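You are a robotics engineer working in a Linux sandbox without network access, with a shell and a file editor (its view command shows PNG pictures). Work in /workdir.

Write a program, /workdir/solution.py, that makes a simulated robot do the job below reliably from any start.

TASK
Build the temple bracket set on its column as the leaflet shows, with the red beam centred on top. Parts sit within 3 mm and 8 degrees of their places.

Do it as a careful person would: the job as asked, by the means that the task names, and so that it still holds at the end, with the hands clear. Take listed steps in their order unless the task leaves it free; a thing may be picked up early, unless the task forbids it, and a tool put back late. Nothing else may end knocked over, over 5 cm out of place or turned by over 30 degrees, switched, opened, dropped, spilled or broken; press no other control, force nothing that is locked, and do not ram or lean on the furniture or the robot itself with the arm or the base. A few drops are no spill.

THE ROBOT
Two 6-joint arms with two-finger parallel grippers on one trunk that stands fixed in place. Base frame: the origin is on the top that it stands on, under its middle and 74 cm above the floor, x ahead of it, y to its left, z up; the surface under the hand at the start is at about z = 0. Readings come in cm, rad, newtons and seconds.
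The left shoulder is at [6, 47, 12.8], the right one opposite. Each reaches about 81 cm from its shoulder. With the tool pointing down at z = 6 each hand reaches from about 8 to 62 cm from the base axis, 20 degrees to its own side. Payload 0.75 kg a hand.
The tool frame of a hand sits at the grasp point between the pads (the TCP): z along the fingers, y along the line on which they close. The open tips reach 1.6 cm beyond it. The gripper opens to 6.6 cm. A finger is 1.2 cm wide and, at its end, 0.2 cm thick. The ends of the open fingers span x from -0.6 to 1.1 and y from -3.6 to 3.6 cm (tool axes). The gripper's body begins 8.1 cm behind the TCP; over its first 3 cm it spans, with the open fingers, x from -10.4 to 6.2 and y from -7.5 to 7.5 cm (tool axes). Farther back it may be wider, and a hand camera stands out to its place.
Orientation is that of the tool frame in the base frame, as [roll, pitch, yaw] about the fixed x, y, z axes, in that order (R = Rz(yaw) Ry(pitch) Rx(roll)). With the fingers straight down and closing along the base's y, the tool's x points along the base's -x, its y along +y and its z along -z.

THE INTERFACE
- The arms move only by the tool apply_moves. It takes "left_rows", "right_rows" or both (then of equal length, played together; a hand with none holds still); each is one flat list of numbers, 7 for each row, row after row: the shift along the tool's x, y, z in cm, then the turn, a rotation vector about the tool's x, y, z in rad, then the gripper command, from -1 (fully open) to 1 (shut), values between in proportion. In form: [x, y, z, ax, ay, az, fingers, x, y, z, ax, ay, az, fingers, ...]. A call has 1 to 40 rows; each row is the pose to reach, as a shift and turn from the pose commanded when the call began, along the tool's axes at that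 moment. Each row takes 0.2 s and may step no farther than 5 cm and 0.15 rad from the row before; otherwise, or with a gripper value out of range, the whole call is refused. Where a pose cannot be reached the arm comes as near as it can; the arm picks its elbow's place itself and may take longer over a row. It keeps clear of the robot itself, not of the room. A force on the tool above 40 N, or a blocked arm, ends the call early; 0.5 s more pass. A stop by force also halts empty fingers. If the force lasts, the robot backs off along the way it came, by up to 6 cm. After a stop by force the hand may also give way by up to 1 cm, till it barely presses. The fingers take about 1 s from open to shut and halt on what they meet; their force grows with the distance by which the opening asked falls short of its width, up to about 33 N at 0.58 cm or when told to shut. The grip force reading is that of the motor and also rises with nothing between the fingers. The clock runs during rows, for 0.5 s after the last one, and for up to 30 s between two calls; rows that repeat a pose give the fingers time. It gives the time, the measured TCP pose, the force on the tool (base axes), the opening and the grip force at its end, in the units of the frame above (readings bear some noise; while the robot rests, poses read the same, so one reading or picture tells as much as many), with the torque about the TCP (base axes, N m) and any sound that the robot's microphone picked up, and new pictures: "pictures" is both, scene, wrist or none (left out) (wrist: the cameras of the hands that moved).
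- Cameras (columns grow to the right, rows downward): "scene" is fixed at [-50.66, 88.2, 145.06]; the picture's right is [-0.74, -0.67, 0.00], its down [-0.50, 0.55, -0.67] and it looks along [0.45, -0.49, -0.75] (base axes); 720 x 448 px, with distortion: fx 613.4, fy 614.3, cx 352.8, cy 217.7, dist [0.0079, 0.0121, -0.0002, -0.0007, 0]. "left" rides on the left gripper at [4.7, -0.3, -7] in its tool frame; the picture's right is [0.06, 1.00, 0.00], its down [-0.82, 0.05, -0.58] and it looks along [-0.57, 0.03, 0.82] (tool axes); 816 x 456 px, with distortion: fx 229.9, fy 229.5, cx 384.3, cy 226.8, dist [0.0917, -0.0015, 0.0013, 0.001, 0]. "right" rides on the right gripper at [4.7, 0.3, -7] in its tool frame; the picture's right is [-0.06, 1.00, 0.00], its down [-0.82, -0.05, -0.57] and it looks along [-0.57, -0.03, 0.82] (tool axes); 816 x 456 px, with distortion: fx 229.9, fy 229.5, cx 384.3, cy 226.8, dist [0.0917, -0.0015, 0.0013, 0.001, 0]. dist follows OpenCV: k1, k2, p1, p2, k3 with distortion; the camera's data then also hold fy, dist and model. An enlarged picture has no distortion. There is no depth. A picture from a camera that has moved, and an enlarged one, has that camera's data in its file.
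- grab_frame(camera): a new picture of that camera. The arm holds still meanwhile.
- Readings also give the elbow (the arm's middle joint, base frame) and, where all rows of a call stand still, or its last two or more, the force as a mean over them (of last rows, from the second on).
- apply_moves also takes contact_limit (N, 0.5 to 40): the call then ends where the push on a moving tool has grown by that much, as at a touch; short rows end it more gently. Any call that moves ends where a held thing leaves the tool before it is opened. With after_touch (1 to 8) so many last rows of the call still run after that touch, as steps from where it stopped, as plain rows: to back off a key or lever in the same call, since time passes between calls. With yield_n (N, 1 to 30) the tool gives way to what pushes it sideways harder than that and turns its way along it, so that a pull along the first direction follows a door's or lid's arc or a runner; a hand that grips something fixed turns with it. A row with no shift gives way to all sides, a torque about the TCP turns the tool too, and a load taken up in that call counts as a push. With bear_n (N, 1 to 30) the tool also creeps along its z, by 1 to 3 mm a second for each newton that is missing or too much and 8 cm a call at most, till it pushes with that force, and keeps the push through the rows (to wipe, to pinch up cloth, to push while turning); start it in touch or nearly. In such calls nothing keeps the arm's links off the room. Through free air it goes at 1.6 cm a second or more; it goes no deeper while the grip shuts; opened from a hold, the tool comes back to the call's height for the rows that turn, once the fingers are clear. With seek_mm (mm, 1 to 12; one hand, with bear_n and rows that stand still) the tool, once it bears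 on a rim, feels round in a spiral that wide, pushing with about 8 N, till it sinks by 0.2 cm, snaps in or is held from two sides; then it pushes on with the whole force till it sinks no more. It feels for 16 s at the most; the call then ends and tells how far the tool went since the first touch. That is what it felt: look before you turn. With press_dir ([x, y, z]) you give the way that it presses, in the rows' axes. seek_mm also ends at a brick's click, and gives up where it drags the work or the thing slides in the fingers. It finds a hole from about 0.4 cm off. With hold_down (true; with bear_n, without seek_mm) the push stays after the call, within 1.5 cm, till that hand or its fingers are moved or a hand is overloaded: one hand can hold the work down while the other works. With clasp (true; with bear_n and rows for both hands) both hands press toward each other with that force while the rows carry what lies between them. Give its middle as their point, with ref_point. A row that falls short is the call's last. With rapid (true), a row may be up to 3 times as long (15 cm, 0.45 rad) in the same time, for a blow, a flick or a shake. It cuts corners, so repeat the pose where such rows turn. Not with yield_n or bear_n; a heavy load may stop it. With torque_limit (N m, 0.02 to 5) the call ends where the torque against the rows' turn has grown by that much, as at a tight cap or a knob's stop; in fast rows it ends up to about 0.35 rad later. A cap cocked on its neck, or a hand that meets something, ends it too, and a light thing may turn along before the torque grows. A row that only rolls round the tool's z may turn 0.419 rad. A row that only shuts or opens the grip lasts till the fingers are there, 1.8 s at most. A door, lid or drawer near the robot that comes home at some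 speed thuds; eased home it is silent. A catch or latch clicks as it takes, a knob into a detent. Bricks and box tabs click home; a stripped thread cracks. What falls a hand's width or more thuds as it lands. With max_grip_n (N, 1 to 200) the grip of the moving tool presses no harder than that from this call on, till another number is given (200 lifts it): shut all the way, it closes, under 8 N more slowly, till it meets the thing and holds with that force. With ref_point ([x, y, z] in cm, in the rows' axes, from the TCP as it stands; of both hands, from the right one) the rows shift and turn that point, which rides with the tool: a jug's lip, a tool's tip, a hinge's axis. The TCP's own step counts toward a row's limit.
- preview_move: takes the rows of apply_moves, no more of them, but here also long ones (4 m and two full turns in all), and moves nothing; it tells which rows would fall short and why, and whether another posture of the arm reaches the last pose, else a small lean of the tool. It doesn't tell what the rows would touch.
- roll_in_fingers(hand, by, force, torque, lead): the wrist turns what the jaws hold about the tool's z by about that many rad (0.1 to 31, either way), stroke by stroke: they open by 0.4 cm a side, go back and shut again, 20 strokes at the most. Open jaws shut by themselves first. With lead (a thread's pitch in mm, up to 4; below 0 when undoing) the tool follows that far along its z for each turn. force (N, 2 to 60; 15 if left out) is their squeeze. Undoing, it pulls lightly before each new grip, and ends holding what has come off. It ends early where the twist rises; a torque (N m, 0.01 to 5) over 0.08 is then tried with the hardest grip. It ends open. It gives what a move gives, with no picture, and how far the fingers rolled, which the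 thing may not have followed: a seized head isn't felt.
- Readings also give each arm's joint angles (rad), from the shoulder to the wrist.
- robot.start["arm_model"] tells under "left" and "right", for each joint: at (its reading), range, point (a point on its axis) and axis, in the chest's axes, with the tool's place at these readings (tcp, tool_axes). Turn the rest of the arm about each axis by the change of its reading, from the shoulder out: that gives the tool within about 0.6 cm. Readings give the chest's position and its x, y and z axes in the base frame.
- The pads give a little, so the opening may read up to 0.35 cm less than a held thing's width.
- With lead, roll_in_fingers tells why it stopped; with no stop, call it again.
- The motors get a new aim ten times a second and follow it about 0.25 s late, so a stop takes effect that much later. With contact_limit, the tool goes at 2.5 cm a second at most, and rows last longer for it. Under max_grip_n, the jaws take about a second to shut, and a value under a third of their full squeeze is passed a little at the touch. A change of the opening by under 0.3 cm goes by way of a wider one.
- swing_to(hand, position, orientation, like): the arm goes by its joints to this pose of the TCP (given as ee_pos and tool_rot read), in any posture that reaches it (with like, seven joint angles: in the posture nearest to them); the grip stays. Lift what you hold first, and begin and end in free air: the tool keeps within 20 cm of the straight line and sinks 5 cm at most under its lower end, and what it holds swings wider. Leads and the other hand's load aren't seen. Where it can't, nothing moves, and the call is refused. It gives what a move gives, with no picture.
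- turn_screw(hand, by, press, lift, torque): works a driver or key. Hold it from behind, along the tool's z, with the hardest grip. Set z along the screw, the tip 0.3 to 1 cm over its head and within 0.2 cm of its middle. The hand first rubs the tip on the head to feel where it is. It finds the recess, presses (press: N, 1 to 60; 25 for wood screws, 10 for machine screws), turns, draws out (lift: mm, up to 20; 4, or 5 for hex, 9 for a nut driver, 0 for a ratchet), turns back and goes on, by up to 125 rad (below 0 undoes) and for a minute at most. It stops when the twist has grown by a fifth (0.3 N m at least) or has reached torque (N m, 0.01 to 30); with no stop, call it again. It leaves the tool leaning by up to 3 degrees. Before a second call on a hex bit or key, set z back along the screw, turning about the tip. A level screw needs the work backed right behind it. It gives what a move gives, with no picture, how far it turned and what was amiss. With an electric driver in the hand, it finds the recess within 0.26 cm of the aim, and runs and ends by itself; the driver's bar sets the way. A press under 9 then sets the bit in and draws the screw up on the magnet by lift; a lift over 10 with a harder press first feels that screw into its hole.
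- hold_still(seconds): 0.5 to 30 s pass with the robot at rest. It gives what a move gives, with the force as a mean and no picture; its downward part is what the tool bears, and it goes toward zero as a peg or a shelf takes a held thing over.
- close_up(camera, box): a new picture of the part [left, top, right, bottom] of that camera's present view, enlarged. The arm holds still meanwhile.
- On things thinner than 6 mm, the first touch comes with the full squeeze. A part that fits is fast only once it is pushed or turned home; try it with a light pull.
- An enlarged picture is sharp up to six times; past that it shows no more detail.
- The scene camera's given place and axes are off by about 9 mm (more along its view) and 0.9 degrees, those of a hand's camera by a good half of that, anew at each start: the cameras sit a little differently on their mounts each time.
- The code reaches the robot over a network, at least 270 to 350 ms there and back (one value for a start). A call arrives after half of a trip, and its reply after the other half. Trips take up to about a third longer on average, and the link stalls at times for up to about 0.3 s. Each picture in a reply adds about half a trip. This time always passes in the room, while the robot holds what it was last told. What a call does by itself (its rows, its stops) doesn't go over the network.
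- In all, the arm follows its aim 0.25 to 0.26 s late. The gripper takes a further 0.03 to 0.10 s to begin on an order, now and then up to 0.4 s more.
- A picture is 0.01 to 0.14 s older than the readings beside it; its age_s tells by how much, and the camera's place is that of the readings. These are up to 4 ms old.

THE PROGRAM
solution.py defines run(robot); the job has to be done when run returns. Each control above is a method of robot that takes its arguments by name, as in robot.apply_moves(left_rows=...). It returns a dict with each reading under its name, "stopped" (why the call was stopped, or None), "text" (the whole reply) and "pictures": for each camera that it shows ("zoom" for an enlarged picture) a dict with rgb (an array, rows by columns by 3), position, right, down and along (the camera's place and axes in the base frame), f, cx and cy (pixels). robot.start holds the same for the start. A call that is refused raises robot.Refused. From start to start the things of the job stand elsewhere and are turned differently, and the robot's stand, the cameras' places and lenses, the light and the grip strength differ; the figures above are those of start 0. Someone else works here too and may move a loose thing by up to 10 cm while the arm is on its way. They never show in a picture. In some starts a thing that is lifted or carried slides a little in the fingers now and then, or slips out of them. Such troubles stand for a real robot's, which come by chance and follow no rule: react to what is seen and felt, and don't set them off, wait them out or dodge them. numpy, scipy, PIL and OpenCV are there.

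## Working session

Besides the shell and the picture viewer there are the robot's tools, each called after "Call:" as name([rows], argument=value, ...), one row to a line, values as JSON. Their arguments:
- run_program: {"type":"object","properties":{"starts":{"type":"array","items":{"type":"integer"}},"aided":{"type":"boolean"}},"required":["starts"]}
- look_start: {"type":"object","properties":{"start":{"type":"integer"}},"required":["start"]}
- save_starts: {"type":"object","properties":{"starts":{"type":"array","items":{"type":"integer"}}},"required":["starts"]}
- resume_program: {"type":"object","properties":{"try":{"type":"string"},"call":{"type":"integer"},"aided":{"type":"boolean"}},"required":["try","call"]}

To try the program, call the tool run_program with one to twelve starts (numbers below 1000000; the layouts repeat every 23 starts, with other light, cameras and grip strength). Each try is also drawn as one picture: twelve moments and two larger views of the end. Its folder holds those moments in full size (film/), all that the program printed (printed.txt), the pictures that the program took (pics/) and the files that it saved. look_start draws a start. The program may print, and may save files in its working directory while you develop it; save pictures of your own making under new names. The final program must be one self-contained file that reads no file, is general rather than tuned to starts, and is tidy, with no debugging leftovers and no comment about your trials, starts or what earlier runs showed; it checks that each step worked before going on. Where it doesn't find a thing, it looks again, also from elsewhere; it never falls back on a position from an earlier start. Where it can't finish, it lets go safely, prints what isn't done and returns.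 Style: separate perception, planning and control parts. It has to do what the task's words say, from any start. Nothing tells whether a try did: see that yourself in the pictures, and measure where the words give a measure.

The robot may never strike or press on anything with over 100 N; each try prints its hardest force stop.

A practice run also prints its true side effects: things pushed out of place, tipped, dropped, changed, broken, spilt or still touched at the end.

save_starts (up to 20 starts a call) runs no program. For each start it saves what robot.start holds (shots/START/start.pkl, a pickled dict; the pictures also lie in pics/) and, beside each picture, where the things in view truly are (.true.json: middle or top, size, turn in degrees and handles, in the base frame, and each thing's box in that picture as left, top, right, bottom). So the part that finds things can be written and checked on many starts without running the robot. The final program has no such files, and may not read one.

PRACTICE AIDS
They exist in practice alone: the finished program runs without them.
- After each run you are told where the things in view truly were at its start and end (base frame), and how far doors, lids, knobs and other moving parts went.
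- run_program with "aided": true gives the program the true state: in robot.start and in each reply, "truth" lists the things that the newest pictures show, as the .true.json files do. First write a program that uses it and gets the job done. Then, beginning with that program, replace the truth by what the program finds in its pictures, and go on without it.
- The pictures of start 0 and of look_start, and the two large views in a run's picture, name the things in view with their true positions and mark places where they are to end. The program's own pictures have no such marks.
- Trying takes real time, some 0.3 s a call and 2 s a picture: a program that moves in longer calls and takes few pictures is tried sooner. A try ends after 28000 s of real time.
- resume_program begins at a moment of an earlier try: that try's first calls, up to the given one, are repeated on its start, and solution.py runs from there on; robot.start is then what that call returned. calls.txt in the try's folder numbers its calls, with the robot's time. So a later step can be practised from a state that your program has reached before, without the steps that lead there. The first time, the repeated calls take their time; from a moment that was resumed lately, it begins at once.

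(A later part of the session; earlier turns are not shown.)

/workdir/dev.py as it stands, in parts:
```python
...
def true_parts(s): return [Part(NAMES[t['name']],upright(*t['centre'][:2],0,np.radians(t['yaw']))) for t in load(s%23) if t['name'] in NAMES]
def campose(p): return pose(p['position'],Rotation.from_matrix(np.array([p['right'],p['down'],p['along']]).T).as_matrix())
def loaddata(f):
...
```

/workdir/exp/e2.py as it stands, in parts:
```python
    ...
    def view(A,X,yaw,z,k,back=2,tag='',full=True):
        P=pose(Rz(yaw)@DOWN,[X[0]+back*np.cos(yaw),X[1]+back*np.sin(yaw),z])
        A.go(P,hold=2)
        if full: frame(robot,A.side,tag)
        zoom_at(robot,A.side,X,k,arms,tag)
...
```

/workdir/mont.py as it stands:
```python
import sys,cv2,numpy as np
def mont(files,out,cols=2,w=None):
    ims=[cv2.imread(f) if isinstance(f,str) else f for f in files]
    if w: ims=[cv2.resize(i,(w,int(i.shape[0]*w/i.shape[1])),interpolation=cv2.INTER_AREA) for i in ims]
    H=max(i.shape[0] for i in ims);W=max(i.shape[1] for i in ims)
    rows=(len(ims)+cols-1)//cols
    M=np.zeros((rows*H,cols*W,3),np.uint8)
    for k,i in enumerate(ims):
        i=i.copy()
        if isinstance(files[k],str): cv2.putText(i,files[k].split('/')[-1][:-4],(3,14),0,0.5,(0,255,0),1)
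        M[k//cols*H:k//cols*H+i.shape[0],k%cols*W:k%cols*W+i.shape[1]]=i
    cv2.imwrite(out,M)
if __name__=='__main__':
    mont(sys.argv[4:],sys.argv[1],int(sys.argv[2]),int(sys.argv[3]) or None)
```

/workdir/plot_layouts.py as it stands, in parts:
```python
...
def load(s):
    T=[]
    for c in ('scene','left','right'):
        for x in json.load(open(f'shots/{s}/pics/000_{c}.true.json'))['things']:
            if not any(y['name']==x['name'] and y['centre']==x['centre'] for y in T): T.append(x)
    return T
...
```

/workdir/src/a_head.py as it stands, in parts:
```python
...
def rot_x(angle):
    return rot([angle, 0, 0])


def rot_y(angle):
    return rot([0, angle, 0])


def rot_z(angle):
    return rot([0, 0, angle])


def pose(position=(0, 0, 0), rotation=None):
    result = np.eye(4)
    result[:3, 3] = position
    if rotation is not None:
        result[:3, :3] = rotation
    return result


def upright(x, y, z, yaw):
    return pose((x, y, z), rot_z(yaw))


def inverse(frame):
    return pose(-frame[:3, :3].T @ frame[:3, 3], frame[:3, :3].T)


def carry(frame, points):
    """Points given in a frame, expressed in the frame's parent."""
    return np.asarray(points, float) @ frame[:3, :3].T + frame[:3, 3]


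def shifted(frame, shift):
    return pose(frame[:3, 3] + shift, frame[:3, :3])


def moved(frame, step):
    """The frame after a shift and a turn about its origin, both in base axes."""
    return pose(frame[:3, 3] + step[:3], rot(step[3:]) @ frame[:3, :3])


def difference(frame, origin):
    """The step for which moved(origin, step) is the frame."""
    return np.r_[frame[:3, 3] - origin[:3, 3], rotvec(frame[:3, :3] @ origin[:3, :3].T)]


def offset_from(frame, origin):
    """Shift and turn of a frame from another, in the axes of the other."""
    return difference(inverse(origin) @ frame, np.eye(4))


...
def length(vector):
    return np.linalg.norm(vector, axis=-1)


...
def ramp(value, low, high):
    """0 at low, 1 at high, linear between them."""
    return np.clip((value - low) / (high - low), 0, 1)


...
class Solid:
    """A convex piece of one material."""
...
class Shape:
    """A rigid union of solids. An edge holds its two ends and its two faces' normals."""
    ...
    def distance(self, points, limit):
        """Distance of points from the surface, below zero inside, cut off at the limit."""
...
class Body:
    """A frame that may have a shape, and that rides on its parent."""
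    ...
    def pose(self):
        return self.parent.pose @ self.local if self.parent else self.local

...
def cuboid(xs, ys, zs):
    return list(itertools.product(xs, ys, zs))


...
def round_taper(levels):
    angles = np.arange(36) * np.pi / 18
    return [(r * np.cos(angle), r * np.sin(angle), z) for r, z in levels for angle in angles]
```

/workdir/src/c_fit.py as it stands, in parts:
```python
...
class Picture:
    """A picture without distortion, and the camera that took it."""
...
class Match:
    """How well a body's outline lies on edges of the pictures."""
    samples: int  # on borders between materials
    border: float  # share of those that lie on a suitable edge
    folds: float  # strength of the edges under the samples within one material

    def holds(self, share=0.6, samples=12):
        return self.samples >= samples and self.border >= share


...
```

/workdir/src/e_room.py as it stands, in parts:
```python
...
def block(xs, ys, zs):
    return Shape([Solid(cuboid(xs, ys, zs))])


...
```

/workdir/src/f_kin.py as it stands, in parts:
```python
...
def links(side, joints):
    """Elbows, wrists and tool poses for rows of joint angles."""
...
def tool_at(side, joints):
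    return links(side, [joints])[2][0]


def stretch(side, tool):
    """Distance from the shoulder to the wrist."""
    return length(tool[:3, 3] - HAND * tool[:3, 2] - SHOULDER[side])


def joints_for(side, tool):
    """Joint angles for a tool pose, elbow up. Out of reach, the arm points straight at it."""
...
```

```bash
cd /workdir && cat > src/g_plan.py <<'E'
# ======================================================================
# Planning: clearance and paths
# ======================================================================

TABLE = Body(block((-50, 150), (-200, 200), (-20, 0)))
MAST = Body(Shape([Solid(round_taper([(5.5, 0), (5, 6)])), Solid(round_taper([(3.5, 6), (3.5, 100)]))]))
BASE_SHAPE = Shape([Solid(round_taper([(10.5, 0), (10.5, 1.5)])), Solid(round_taper([(7, 0), (7, 8), (5.5, 16)]))])
BASES = [Body(BASE_SHAPE, pose(SHOULDER[side] * (1, 1, 0))) for side in SIDES]
HAND_SHAPE = Shape([Solid(cuboid(*box)) for box in HAND_BOXES])
LINK_SHAPE = block((-3.2, 3.2), (-4.2, 4.2), (-2, 33))


def grid(box, spacing):
    return cuboid(*(np.linspace(low, high, int((high - low) / spacing) + 2) for low, high in box))


HAND_POINTS = np.array([point for box in HAND_BOXES for point in grid(box, 3.2)])


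def finger_points(opening):
    sections = [(1.6, -0.3, 0.8, 0.2), (0.7, -0.55, 0.9, 0.55), (-0.2, -0.87, 1.07, 0.97),
                (-1.5, -1.4, 1.4, 1.55), (-3, -2.1, 2.1, 2.1), (-5, -2.9, 2.9, 2.3)]
    return np.array([(x, side * (opening / 2 + y), z) for z, back, front, outer in sections
                     for x in (back, front) for y in (0, outer) for side in (-1, 1)])


def link_bodies(side, joints):
    """The upper arm and the forearm."""
    waist = rot_z(joints[0])
    return [Body(LINK_SHAPE, pose(SHOULDER[side], waist @ rot_y(joints[1] + BEND))),
            Body(LINK_SHAPE, pose(links(side, [joints])[0][0], waist @ rot_y(joints[1] + joints[2])))]


def carry_all(frames, points):
    frames = np.asarray(frames)
    return points @ frames[:, :3, :3].transpose(0, 2, 1) + frames[:, None, :3, 3]


def clearance(points, obstacles, limit=4.0):
    flat = points.reshape(-1, 3)
    result = np.full(len(flat), limit)
    for body in obstacles:
        result = np.minimum(result, body.shape.distance(carry(inverse(body.pose), flat), limit))
    return result.reshape(points.shape[:-1])


def arm_clearance(arm, joints, points, obstacles):
    """For rows of joint angles: the clearance of points on the tool, and then that of the forearm."""
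    elbows, wrists, tools = links(arm.side, joints)
    tools[:, :3, 3] += arm.error[:3]
    tools[:, :3, :3] = rot(arm.error[3:]) @ tools[:, :3, :3]
    spots = carry_all(tools, points)
    upper = (elbows - SHOULDER[arm.side])[:, None] / UPPER_ARM
    from_shoulder = spots - SHOULDER[arm.side]
    beside = from_shoulder - upper * np.clip((from_shoulder * upper).sum(-1, keepdims=True), 0, UPPER_ARM)
    forearm = elbows[:, None] + np.linspace(0, 1, 7)[:, None] * (wrists - elbows)[:, None]
    return np.c_[np.minimum(clearance(spots, obstacles), length(beside) - 2.5),
                 clearance(forearm, obstacles, 8.0).min(1) - 4]


def densify(path, step):
    """Joint angles along a path, no more than the step apart."""
    return np.concatenate([path[:1]] + [np.linspace(start, end, int(np.abs(end - start).max() / step) + 2)[1:]
                                        for start, end in zip(path, path[1:])])


def detour(side, start, goal, share, boldness):
    """A random posture above the way from start to goal."""
    shares = np.clip(share + RANDOM.normal(0, 0.35 * boldness, 6), -0.2, 1.2)
    joints = start + shares * (goal - start)
    tool = shifted(tool_at(side, joints), RANDOM.uniform(0, 22) * UP)
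    outward = rot_z(joints[0])[:, 0]
    for _ in range(30):
        tool = shifted(tool, -outward * (stretch(side, tool) > 57.5))
    return np.clip(np.r_[joints_for(side, tool)[:5], joints[5]], LOWEST, HIGHEST)


def find_path(arm, goal, obstacles):
    """Joint angles that lead to the goal well clear of everything, or None."""
    start, points = arm.joints, arm.outline_points()
    ends = carry_all(links(arm.side, [start, goal])[2], np.r_[points, [[0, 0, -HAND]]])
    end_gaps = arm_clearance(arm, [start, goal], points, obstacles)

    def shortfall(joints):
        spots = carry_all(links(arm.side, joints)[2], np.r_[points, [[0, 0, -HAND]]])
        needed = np.minimum(0.75 * end_gaps, end_gaps - 0.2)[:, None] + 0.12 * length(spots - ends[:, None])
        return (np.minimum(needed.min(0), 3.5) - arm_clearance(arm, joints, points, obstacles)).max()

    def effort(path):
        return length(np.diff(path, axis=0) * (1.6, 1.6, 1.2, 1, 1, 0.8)).sum()

    least, best = 1.5, None
    for boldness in (0.2, 0.6, 1.0, 1.5, 2.0):
        paths = [np.array([start, detour(arm.side, start, goal, 0.15, boldness),
                           detour(arm.side, start, goal, 0.85, boldness), goal]) for _ in range(24)]
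        for path in sorted([np.array([start, goal])] + paths, key=effort):
            lack = shortfall(densify(path, 0.3))
            if lack < least:
                lack = shortfall(densify(path, 0.05))
            if lack <= 0:
                return path
            if lack < least:
                least, best = lack, path
    return best


# ======================================================================
# Planning: grasps, seats and places to pass a part on
# ======================================================================

PAD = np.array([0.25, 0, 1.0])  # the middle of the pads' grip, in the tool's frame
HOPELESS = 100.0


@dataclass(eq=False)
class Grasp:
    tool: np.ndarray  # in the part's frame
    width: float
    cost: float
    builds: bool  # whether the camera sees enough of the joint to build with it


def grasps_of(kind):
    """Grips are (turn of the hand, place along the part, height, width, cost, fit for building)."""
    if kind is SMALL_BLOCK:
        grips = [(0, 0, 1.6, 3.1, 0, True), (np.pi / 2, 0, 1.0, 3.1, 4, True)]
    elif kind is LARGE_BLOCK:
        grips = [(0, 0, 1.6, 5.7, 0, True), (np.pi / 2, 0, 1.6, 5.7, 0, True)]
    else:
        building = {SHORT_REDDISH: [(2.1, 2.15, 0.3), (4.0, 1.7, 0)], SHORT_BLACK: [(2.1, 2.15, 0), (4.0, 1.7, 0.3)],
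                    LONG_REDDISH: [(2.3, 1.6, 0)], LONG_BLACK: [(2.5, 1.7, 0), (3.4, 1.8, 0.3)],
                    BEAM: [(2.8, 1.2, 0)]}[kind]
        grips = [(0, along, height, 1.8, cost, True) for along, height, cost in building]
        grips += [(0, along, 1.3 if kind is BEAM else 1.6, 1.8, (along / 4) ** 2, False)
                  for along in (-6.5, -4, -2.2, 4.5, 6.5) if abs(along) < kind.shape.high[0] - 2.4]
    return [Grasp(upright(0, 0, 0, turn + flip) @ pose((along, 0, height), rot_y(lean) @ DOWN) @ pose(-PAD),
                  width, cost + (lean / 0.4) ** 2, builds)
            for turn, along, height, width, cost, builds in grips
            for flip in (0, np.pi) for lean in np.radians(np.arange(-40, 41, 10))]


GRASPS = {kind: grasps_of(kind) for kind in KINDS if kind is not COLUMN}


def pose_costs(arm, tools, openings, obstacles, rise):
    """How awkward each tool pose is, if the hand also has to get to that much above it."""
    costs = np.full(len(tools), HOPELESS)
    readings = [arm.reading_for(tool) for tool in tools]
    spans = np.array([stretch(arm.side, shifted(reading, rise * UP)) for reading in readings])
    for opening in set(openings):
        chosen = np.flatnonzero((spans < 59.6) & (np.array(openings) == opening))
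        if not chosen.size:
            continue
        joints = np.array([joints_for(arm.side, readings[index]) for index in chosen])
        room = np.minimum(joints - LOWEST, HIGHEST - joints).min(1)
        points = np.r_[finger_points(opening), HAND_POINTS]
        doubt = np.minimum(0.1 + 0.075 * np.r_[length(points - (0, 0, 1.6)), HAND], 1)
        gap = (arm_clearance(arm, joints, points, obstacles) / doubt).min(1)
        costs[chosen] = (4 * ramp(spans[chosen], 56, 59.6) ** 2 + 5 * ramp(room, 0.2, 0) ** 2
                         + 12 * ramp(gap, 3, 0) ** 3 + HOPELESS * ((room < 0) | (gap < 0)))
    return costs


def pick_options(arm, kind, frame, obstacles, rolls=(0,)):
    """For each grasp: the cost of taking the part with it, and the tool's pose for that.

    Beside a wall the hand may come in rolled; the part then rights itself between the pads.
    """
    grasps = GRASPS[kind]
    tools = [frame @ grasp.tool @ pose(PAD, rot_x(roll)) @ pose(-PAD) for roll in rolls for grasp in grasps]
    openings = [min(grasp.width + 1.2, FULL_OPENING) for grasp in grasps] * len(rolls)
    costs = pose_costs(arm, tools, openings, obstacles, 2.5).reshape(len(rolls), -1)
    costs += 14 * np.abs(rolls)[:, None] + [grasp.cost for grasp in grasps]
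    return costs.min(0), [tools[roll * len(grasps) + index] for index, roll in enumerate(costs.argmin(0))]


def alike_poses(kind, frame):
    return [frame @ upright(0, 0, 0, turn) for turn in np.arange(0, 6.2, kind.period)]


def place_costs(arm, kind, frame, grasps, obstacles, rise):
    """Costs of setting a part down, for each of the alike poses and each grasp."""
    tools = [target @ grasp.tool for target in alike_poses(kind, frame) for grasp in grasps]
    openings = [grasp.width + 0.6 for grasp in grasps] * (len(tools) // len(grasps))
    return pose_costs(arm, tools, openings, obstacles, rise).reshape(-1, len(grasps))


def seat_of(step, built):
    """Where a step's part fits the parts built so far as they really sit."""
    def implied(number):
        return built[number].pose @ inverse(STEPS[number].place) @ step.place

    nominal = implied(0)
    offset = offset_from(implied(step.base), nominal)
    if step.kind is SMALL_BLOCK:
        return moved(nominal, np.r_[nominal[:3, :3] @ offset[:3], 0, 0, offset[5]])
    if step.across:
        along = np.array([(inverse(step.place) @ STEPS[number].place)[0, 3] for number in step.across])
        aside = np.array([offset_from(built[number].pose, nominal)[1] for number in step.across])
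        offset[1] = aside.mean()
        offset[5] = (along @ aside + offset[5]) / (along @ along + 1)
    if step.along:
        offset[0] = np.mean([offset_from(built[number].pose, nominal)[0] for number in step.along])
    return nominal @ upright(*offset[:3], offset[5] - np.clip(offset[5], -0.003, 0.003))


@dataclass
class Move:
    """A part is taken by an arm, and then built in or, if there is a spot, set down there."""
    cost: float
    arm: object
    part: Part
    grasp: Grasp
    tool: np.ndarray  # in the part's frame, as the hand comes in
    spot: np.ndarray = None


class Planner:
    """Chooses how a part gets to its seat, given what stands where."""

    def __init__(self, arms, fixed, parts, kind, seat):
        self.arms, self.fixed, self.parts, self.kind, self.seat = arms, fixed, parts, kind, seat
        grasps = GRASPS[kind]
        unfit = np.array([HOPELESS * (not grasp.builds) for grasp in grasps])
        self.building = {arm: place_costs(arm, kind, seat, grasps, fixed, 4.5).min(0) + unfit for arm in arms}

    def around(self, part):
        return self.fixed + [other for other in self.parts if other is not part]

    def plan(self, parts, whim):
        """The best move for any one of the parts. The whim stirs the costs, to try other ways."""
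        takings = {}
        for part, arm in itertools.product(parts, self.arms):
            costs, tools = pick_options(arm, self.kind, part.pose, self.around(part))
            if 4 < costs.min() < 1.1 * HOPELESS:
                costs, tools = pick_options(arm, self.kind, part.pose, self.around(part), (0, -0.17, 0.17, -0.34, 0.34))
            takings[part, arm] = costs + whim * RANDOM.random(len(costs)), tools
        direct = min((self.cheapest(part, arm, *taking, self.building[arm]) for (part, arm), taking in takings.items()),
                     key=lambda move: move.cost)
        floor = min(costs.min() for costs, _ in takings.values()) + min(map(min, self.building.values()))
        if direct.cost < floor + 6:
            return direct
        part = min(takings, key=lambda key: takings[key][0].min())[0]
        relays = self.relays(part, {arm: takings[part, arm] for arm in self.arms}, whim)
        return min([direct, *relays], key=lambda move: move.cost)

    def cheapest(self, part, arm, costs, tools, further, spot=None):
        index = np.argmin(costs + further)
        return Move((costs + further)[index], arm, part, GRASPS[self.kind][index],
                    inverse(part.pose) @ tools[index], spot)

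    def relays(self, part, takings, whim):
        """Moves to free spots from which the part can be built in."""
        around = self.around(part)
        givers = [arm for arm, (costs, _) in takings.items() if costs.min() < HOPELESS]
        for crowding, spot in self.free_spots(around, givers) if givers else []:
            options = {arm: pick_options(arm, self.kind, spot, around)[0] for arm in self.arms}
            onward = min((options[arm] + self.building[arm]).min() for arm in self.arms)
            for arm in givers if onward < HOPELESS else []:
                setting = place_costs(arm, self.kind, spot, GRASPS[self.kind], around, 4).min(0)
                yield self.cheapest(part, arm, *takings[arm],
                                    setting + onward + crowding + 3 + whim * RANDOM.random(), spot)

    def free_spots(self, around, givers, count=30):
        """Varied poses on the table, with room around them and near to a giver and a builder."""
        shape = self.kind.shape
        spots = np.array([upright(x, y, 0, yaw) for x in np.arange(8, 54, 2.5) for y in np.arange(-45, 25, 2.5)
                          for yaw in np.arange(0, self.kind.period - 0.01, np.pi / 12)])
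        footprint = np.array(grid([*zip(shape.low[:2], shape.high[:2]), (1.5, 1.5)], 2.5))[::2]
        gaps = clearance(carry_all(spots, footprint), [body for body in around if body is not TABLE]).min(1)
        crowding = 4 * ramp(gaps, 4, 1) ** 2 + HOPELESS * (gaps < 1.2)

        def strain(arm):
            away = spots[:, :2, 3] - SHOULDER[arm.side][:2]
            lengthwise = np.abs((away * spots[:, :2, 0]).sum(1)) / length(away)
            return (np.maximum(length(away) - 47 - 6 * lengthwise, 0) / 5) ** 2 + 4 * ramp(length(away), 32, 18)

        rank = (crowding + np.min([strain(arm) for arm in givers], axis=0)
                + np.min([strain(arm) + self.building[arm].min() for arm in self.arms], axis=0))
        order = np.argsort(rank + RANDOM.random(len(rank)))[:count]
        return [(crowding[index], spots[index]) for index in order if rank[index] < HOPELESS]


E
cat > src/h_arm.py <<'E'
# ======================================================================
# Control: one arm
# ======================================================================

GRIP_FORCE = 14


class Setback(Exception):
    """Something did not go as planned; the job goes on from what is seen then."""


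def camera_pose(data):
    axes = np.array([data["right"], data["down"], data["along"]]).T
    return pose(data["position"], Rotation.from_matrix(axes).as_matrix())


def enlarged(robot, name, camera, box):
    reply = robot.close_up(camera=name, box=[float(edge) for edge in box])
    return Picture(reply["pictures"]["zoom"], camera)


class Arm:
    """Moves one hand. It works in true poses, which pictures keep apart from the read ones.

    Friction holds each joint until its command leads by a certain angle, so commands are given
    that lead, and joints that are to stay are commanded to the middle of that dead band.
    """

    def __init__(self, robot, side):
        self.robot, self.side = robot, side
        self.command = self.reading = self.pose_in(robot.start)
        self.tool = Body(HAND_SHAPE, self.reading)
        lens = robot.start["pictures"][side]
        self.camera = Body(None, inverse(self.reading) @ camera_pose(lens), self.tool)
        self.full_view = Picture(lens, self.camera)
        self.fingers = [Body(shape, parent=self.tool) for shape in FINGERS.values()]
        self.width = FULL_OPENING
        self.slack = np.zeros(6)  # how far each joint's dead band lies off its model
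        self.travelled = 100.0  # since the hand's pose was last seen
        self.errors_seen = []
        self.held = None
        self.take_in(robot.start)

    def pose_in(self, reply):
        angles = reply[f"{self.side}_tool_rot"]
        return pose(reply[f"{self.side}_ee_pos"], Rotation.from_euler("xyz", angles).as_matrix())

    def take_in(self, reply):
        error, before = self.error, self.reading
        self.reading = self.pose_in(reply)
        self.tool.local = moved(self.reading, error)
        self.travelled += length(difference(self.reading, before) * (1, 1, 1, 15, 15, 15))
        self.opening = reply[f"{self.side}_opening"]
        for side, finger in zip(FINGERS, self.fingers):
            finger.local = pose((0, side * self.opening / 2, 0))

    @property
    def error(self):
        return difference(self.tool.local, self.reading)

    @property
    def joints(self):
        return joints_for(self.side, self.reading)

    @property
    def doubt(self):
        """The likely error of the hand's pose."""
        return np.repeat([min(0.05 + 0.025 * self.travelled, 0.6), min(0.004 + 0.0015 * self.travelled, 0.03)], 3)

    def confirm(self):
        """Notes that a picture has just shown where the hand is."""
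        self.travelled = 0.0
        self.errors_seen.append((self.reading, self.error))

    def expect_error_at(self, target):
        """Takes on the error last seen in poses like this one."""
        if self.errors_seen:
            poses, errors = zip(*self.errors_seen)
            unlike = np.array([length(difference(target, seen) * (1, 1, 1, 8, 8, 3)) for seen in poses])
            weights = np.exp((unlike.min() - unlike) / 4) * np.linspace(0.1, 1, len(poses))
            self.tool.local = moved(self.reading, np.average(errors, axis=0, weights=weights))

    def reading_for(self, target):
        return moved(target, -self.error)

    def bodies(self):
        return [self.tool, *self.fingers, *link_bodies(self.side, self.joints)]

    def outline_points(self):
        points = [finger_points(max(self.opening, self.width)), HAND_POINTS]
        if self.held:
            points.append(carry(self.held.local, grid(zip(self.held.shape.low, self.held.shape.high), 3.3)))
        return np.concatenate(points)

    def look(self, top=0.0, bottom=0.66):
        """A picture of a band of the hand camera's view."""
        width, height = self.full_view.size
        half = (bottom - top) * width / 2
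        middle = np.clip(self.full_view.centre[0], half, width - half)
        return enlarged(self.robot, self.side, self.camera,
                        [middle - half, top * height, middle + half, bottom * height])

    def lead(self, joints, way):
        """How far the command must lead each joint to move it that way, or to leave it (way 0)."""
        reach = UPPER_ARM * np.sin(joints[1] + BEND) + FOREARM * np.sin(joints[1] + joints[2])
        band = np.array([2.7, max(0.42 * reach, 9), 7, 4.3, 4.7, 3]) / 1000
        return self.slack + band * (way - np.array([0, 0.9, 0, 0, 0, 0]))

    def send(self, commands, **options):
        grip = 1 - 2 * self.width / FULL_OPENING
        for first in range(0, len(commands), 40):
            batch = commands[first:first + 40]
            rows = [float(value) for command in batch for value in (*offset_from(command, self.command), grip)]
            reply = self.robot.apply_moves(**{f"{self.side}_rows": rows}, **options)
            self.command = batch[-1]
            self.take_in(reply)
            if reply["stopped"]:
                self.command, self.slack = self.reading, np.zeros(6)
                raise Setback(f"the {self.side} arm was stopped: {reply['stopped']}")

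    def learn_slack(self, before, way, gain):
        lag = joints_for(self.side, self.command) - self.joints
        surprise = lag - self.lead(self.joints, way)
        followed = ((self.joints - before) * way > 0.002) | (surprise * way > 0)
        self.slack += np.clip(gain * surprise * followed, -0.02 * gain ** 2, 0.02 * gain ** 2)

    def follow(self, path, pace):
        """Goes along rows of joint angles at the given number of cm a row."""
        aims = [joints_for(self.side, self.command)]
        for start, end in zip(path, path[1:]):
            way = np.clip((end - start) / 0.002, -1, 1)
            aims += [start + self.lead(start, way), end + self.lead(end, way)]
        commands = [self.command]
        for leg in (aims[:2], aims[1:]):
            poses = links(self.side, densify(np.array(leg), 0.006))[2]
            for here, following in zip(poses, poses[1:]):
                step = difference(following, commands[-1])
                if length(step[:3]) > pace or length(step[3:]) > 0.14:
                    commands.append(here)
            commands.append(poses[-1])
        self.send(commands[1:])
        self.learn_slack(path[-2], way, 0.6)

    def slide_to(self, target, pace=1.5):
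        """Moves the hand straight to a pose."""
        step = difference(self.reading_for(target), self.reading)
        shares = np.linspace(0, 1, int(length(step[:3]) / 3) + 2)
        path = [joints_for(self.side, moved(self.reading, share * step)) for share in shares]
        if np.abs(np.diff(path, axis=0)).max() > 1.5:
            raise Setback(f"the {self.side} wrist is at its limit")
        self.follow(np.maximum(path, (-4, -4, BEND + 0.12, -4, -4, -4)), pace)

    def travel_to(self, target, obstacles):
        self.expect_error_at(target)
        path = find_path(self, joints_for(self.side, self.reading_for(target)), obstacles)
        if path is None:
            raise Setback(f"no free way for the {self.side} arm")
        self.follow(path, 4.5)
        if length(target[:3, 3] - self.tool.pose[:3, 3]) > 2.5:
            raise Setback(f"the {self.side} arm fell short")

    def nudge(self, target, point, tolerance):
        """A fine move of a point that rides on the hand. Each joint that moves lands a little
        at random, so only those move that do more good than harm."""
        joints = self.joints
        there = carry(target @ inverse(self.tool.pose), point)
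        wanted = np.r_[there - point, difference(target, self.tool.pose)[3:]] / tolerance
        anchor = pose(carry(inverse(self.tool.pose), point))
        poses = links(self.side, np.r_[[joints], joints + 1e-4 * np.eye(6)])[2] @ anchor
        effect = np.array([difference(other, poses[0]) / tolerance for other in poses[1:]]).T / 1e-4
        scatter = ((effect * (0.0008, 0.0015, 0.0015, 0.0015, 0.0015, 0.002)) ** 2).sum(0)
        options = []
        for chosen in itertools.product((0, 1), repeat=6):
            turn = np.linalg.solve((effect * chosen).T @ (effect * chosen) + 300 * np.eye(6), (effect * chosen).T @ wanted)
            options.append((((effect @ turn - wanted) ** 2).sum() + 300 * turn @ turn + scatter @ chosen, turn))
        turn = min(options, key=lambda option: option[0])[1]
        aims = np.array([joints_for(self.side, self.command), joints + turn + self.lead(joints, np.sign(turn))])
        self.send(list(links(self.side, densify(aims, 0.03)[1:])[2]))
        self.learn_slack(joints, np.sign(turn), 0.3)

    def set_fingers(self, width):
        self.width = min(width, FULL_OPENING)
        self.send([self.command], max_grip_n=GRIP_FORCE)


E
cat > t_plan.py <<'E'
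from dev import *
R=pickle.load(open('rooms.pkl','rb'))
class Fake:
    def __init__(s,n): s.start=pickle.load(open(f'shots/{n}/start.pkl','rb'))
def desc(m):
    g=m.grasp.tool;lean=np.degrees(np.arcsin(g[2,0]));roll=np.degrees(length(difference(m.tool,g)[3:]))
    return '%s%s%.0f'%(m.arm.side[0].upper(),'>' if m.spot is not None else ':',m.cost)+('/%.0f'%lean if abs(lean)>1 else '')+('r%.0f'%roll if roll>1 else '')+('e' if m.part.kind is SMALL_BLOCK and abs(g[0,1])>.5 else '')
for s in map(int,sys.argv[1:]):
    arms=[Arm(Fake(s),side) for side in SIDES];P=true_parts(s);built=[P[0]];loose=P[1:];assert P[0].kind is COLUMN
    w,b,l=R[s];w=w.copy();w[1,3]=min(w[1,3],-59)
    half=22;stand=Body(Shape([Solid([(back,y,z) for back,z in[(0,0),(16,26.5),(19.5,0)] for y in(-half,half)])]),l)
    fixed=[TABLE,MAST,*BASES,Body(block((0,30),(-150,150),(-1,150)),w),stand,Body(block((0,30),(-150,150),(-1,150)),pose((l[0,3]+19.5,0,0)))]
    o=[];t=time.process_time()
    for step in STEPS[1:]:
        seat=seat_of(step,built)
        for k in range(3):
            m=Planner(arms,fixed+built,loose,step.kind,seat).plan([p for p in loose if p.kind is step.kind],0)
            o.append(desc(m))
            if m.spot is None: break
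            m.part.local=m.spot
        loose.remove(m.part);m.part.local=seat;built.append(m.part);o.append('|')
    print(s,'%.0fs'%(time.process_time()-t),' '.join(o),flush=True)
E
export OMP_NUM_THREADS=1 OPENBLAS_NUM_THREADS=1; (python3 t_plan.py $(seq 0 11) > o1.txt 2>&1 &  python3 t_plan.py $(seq 12 22) > o2.txt 2>&1; wait); cat o1.txt o2.txt
```

```text
0 2s L:2/30 | L:4/30 | L:2/20 | R:0/-10 | R:0 | R:0 | R:0 | L:5/40 | L:2/30 | R:0 | R:0/10 | R:5/30r10 | R:0 |
1 6s R:1/20 | R:0 | L>3 R:0 | R:0 | R:0 | R:0 | R:0 | R:4/30 | R:6/30r10 | R:0 | R:0/10 | R:2/30 | R:0 |
2 2s R:0 | R:0 | R:1/10 | R:0 | R:0 | R:0 | R:0 | R:3/40 | R:0 | R:1/20 | R:2/30 | R:4/20r10 | R:0 |
3 2s R:0 | L:1/20 | R:0 | R:1/20 | R:0 | R:0 | R:1/20 | L:2/30 | R:7/30r10 | R:1/20 | R:1/-20 | R:9/-40 | R:1/10 |
4 7s R:0/-10 | L>5/30 R:0 | L>3 R:0 | R:0 | R:0 | R:0 | R:0/10 | R:5/30 | R:0 | R:2/-10 | R:3/30 | R:4/-30 | R:0 |
5 7s R:0 | L:4/30 | R:0 | R:0 | R:0 | R:0 | R:0/-10 | L:4/40 | L>3 R:0 | R:0/-10 | R:1/20 | R:2/20 | R:1/20 |
6 15s R:0 | R:4/-40 | R:5/-40 | R:0 | R:0 | R:0 | R:0 | L>3 R:0 | L>3 R:0 | R:0 | R:1/-20 | L>3 R:0 | R:0/-10 |
7 4s R:2/30 | R:0 | L>3 R:0 | R:0 | R:0 | R:0 | R:0 | R:0 | R:1/-10 | R:0 | R:0 | R:1/20 | R:0 |
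8 9s R:1/20 | R:1/10 | L:2/10 | R:2/30 | R:6/40 | R:1/10 | R:4/-40 | L>4 R:1/20 | L:1/20 | R:2/30 | R:0/10 | R>21/10 L:18/40e | R:3/30 |
9 8s R:1/20 | R:1/10 | L:2/20 | L:3/30 | R:1/10 | R:4/-40 | R:1/20 | L>5 R:2/20 | L:2/20 | R:2/30 | R>24 L:21/40e | R:1/20 | R:3/30 |
10 7s R:0 | R:0/-10 | R:5/30 | R:0 | R:0 | R:0 | R:0 | R:4/40 | L>3/10 R:0 | R:0/10 | R:0/10 | R:4/20r10 | R:3/-20 |
11 2s R:0/-10 | R:2/20 | L:2/-20 | R:0 | R:0 | R:0 | R:0 | R:3/40 | L:2/-30 | R:0 | R:0 | R:5/30r10 | R:0 |
12 3s R:0 | L:0/10 | L:2 | R:0 | R:0/-10 | R:0 | R:0/10 | L:1/20 | R:1/20 | R:0/10 | R:1/20 | R:10/-10r10 | R:1/20 |
13 2s R:0 | R:2/20 | L:1/10 | R:0 | R:0 | R:0 | R:0 | L:2/-30 | R:0 | R:0 | R:0 | R:1/20 | R:0 |
14 8s L:4/40 | R:4/40 | L:4/30 | R:0 | R:0 | R:0 | R:0 | L>3 R:0 | R:2/20 | R:0/10 | R:5/30r10 | R:7/-30r10 | R:0 |
15 9s R:0/10 | L:4/-40 | L>3 R:0 | R:0/10 | R:0 | R:0 | R:0/10 | L:3/-40 | L>3 R:0 | R:0/10 | R:0/10 | R:2/30 | R:0/10 |
16 8s R:0 | L:2/20 | R:0 | R:0 | R:0 | R:0 | R:0 | L:2/30 | L>3 R:0 | R:0 | R:0 | R:2/30 | R:0 |
17 2s L:1/20 | L:1/20 | L:4/30 | R:0/-10 | R:0 | R:0 | R:0 | L:3/30 | L:4/40 | R:1/20 | R:1/20 | R:2/30 | R:1 |
18 13s R:0 | R:0/-10 | R:3/30 | R:0 | R:0 | R:0 | R:0 | L>3 R:0 | L>4/-10 R:0 | R:0 | R:0 | R:5/10r10 | R:0/-10 |
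19 14s L>3 R:0 | R:0 | R:1/-10 | R:0 | R:0 | R:0 | R:0 | L>3 R:0 | L>3 R:0 | R:4/30 | R:7r10 | R:9r19 | R:0 |
20 2s R:0/-10 | R:3/30 | R:1/10 | R:0 | R:0 | R:0 | R:0 | R:3/10r10 | L:6/40 | R:0 | R:1/10 | R:2/30 | R:0 |
21 10s R:0 | L:6/40 | R:2/20 | R:0 | R:1/20 | R:1/20 | R:0 | L>3 R:0 | L>3 R:0/10 | R:1/-10 | R:2/30 | R:2/30 | R:2/20 |
22 13s R:0/10 | R:0 | L>3 R:0 | R:2/20 | R:0 | R:0/10 | R:2/-30 | L>4 R:1/10 | L>7/30 R:0/10 | R:1/20 | R:0/10 | R:4/-40 | R:2/20 |
```

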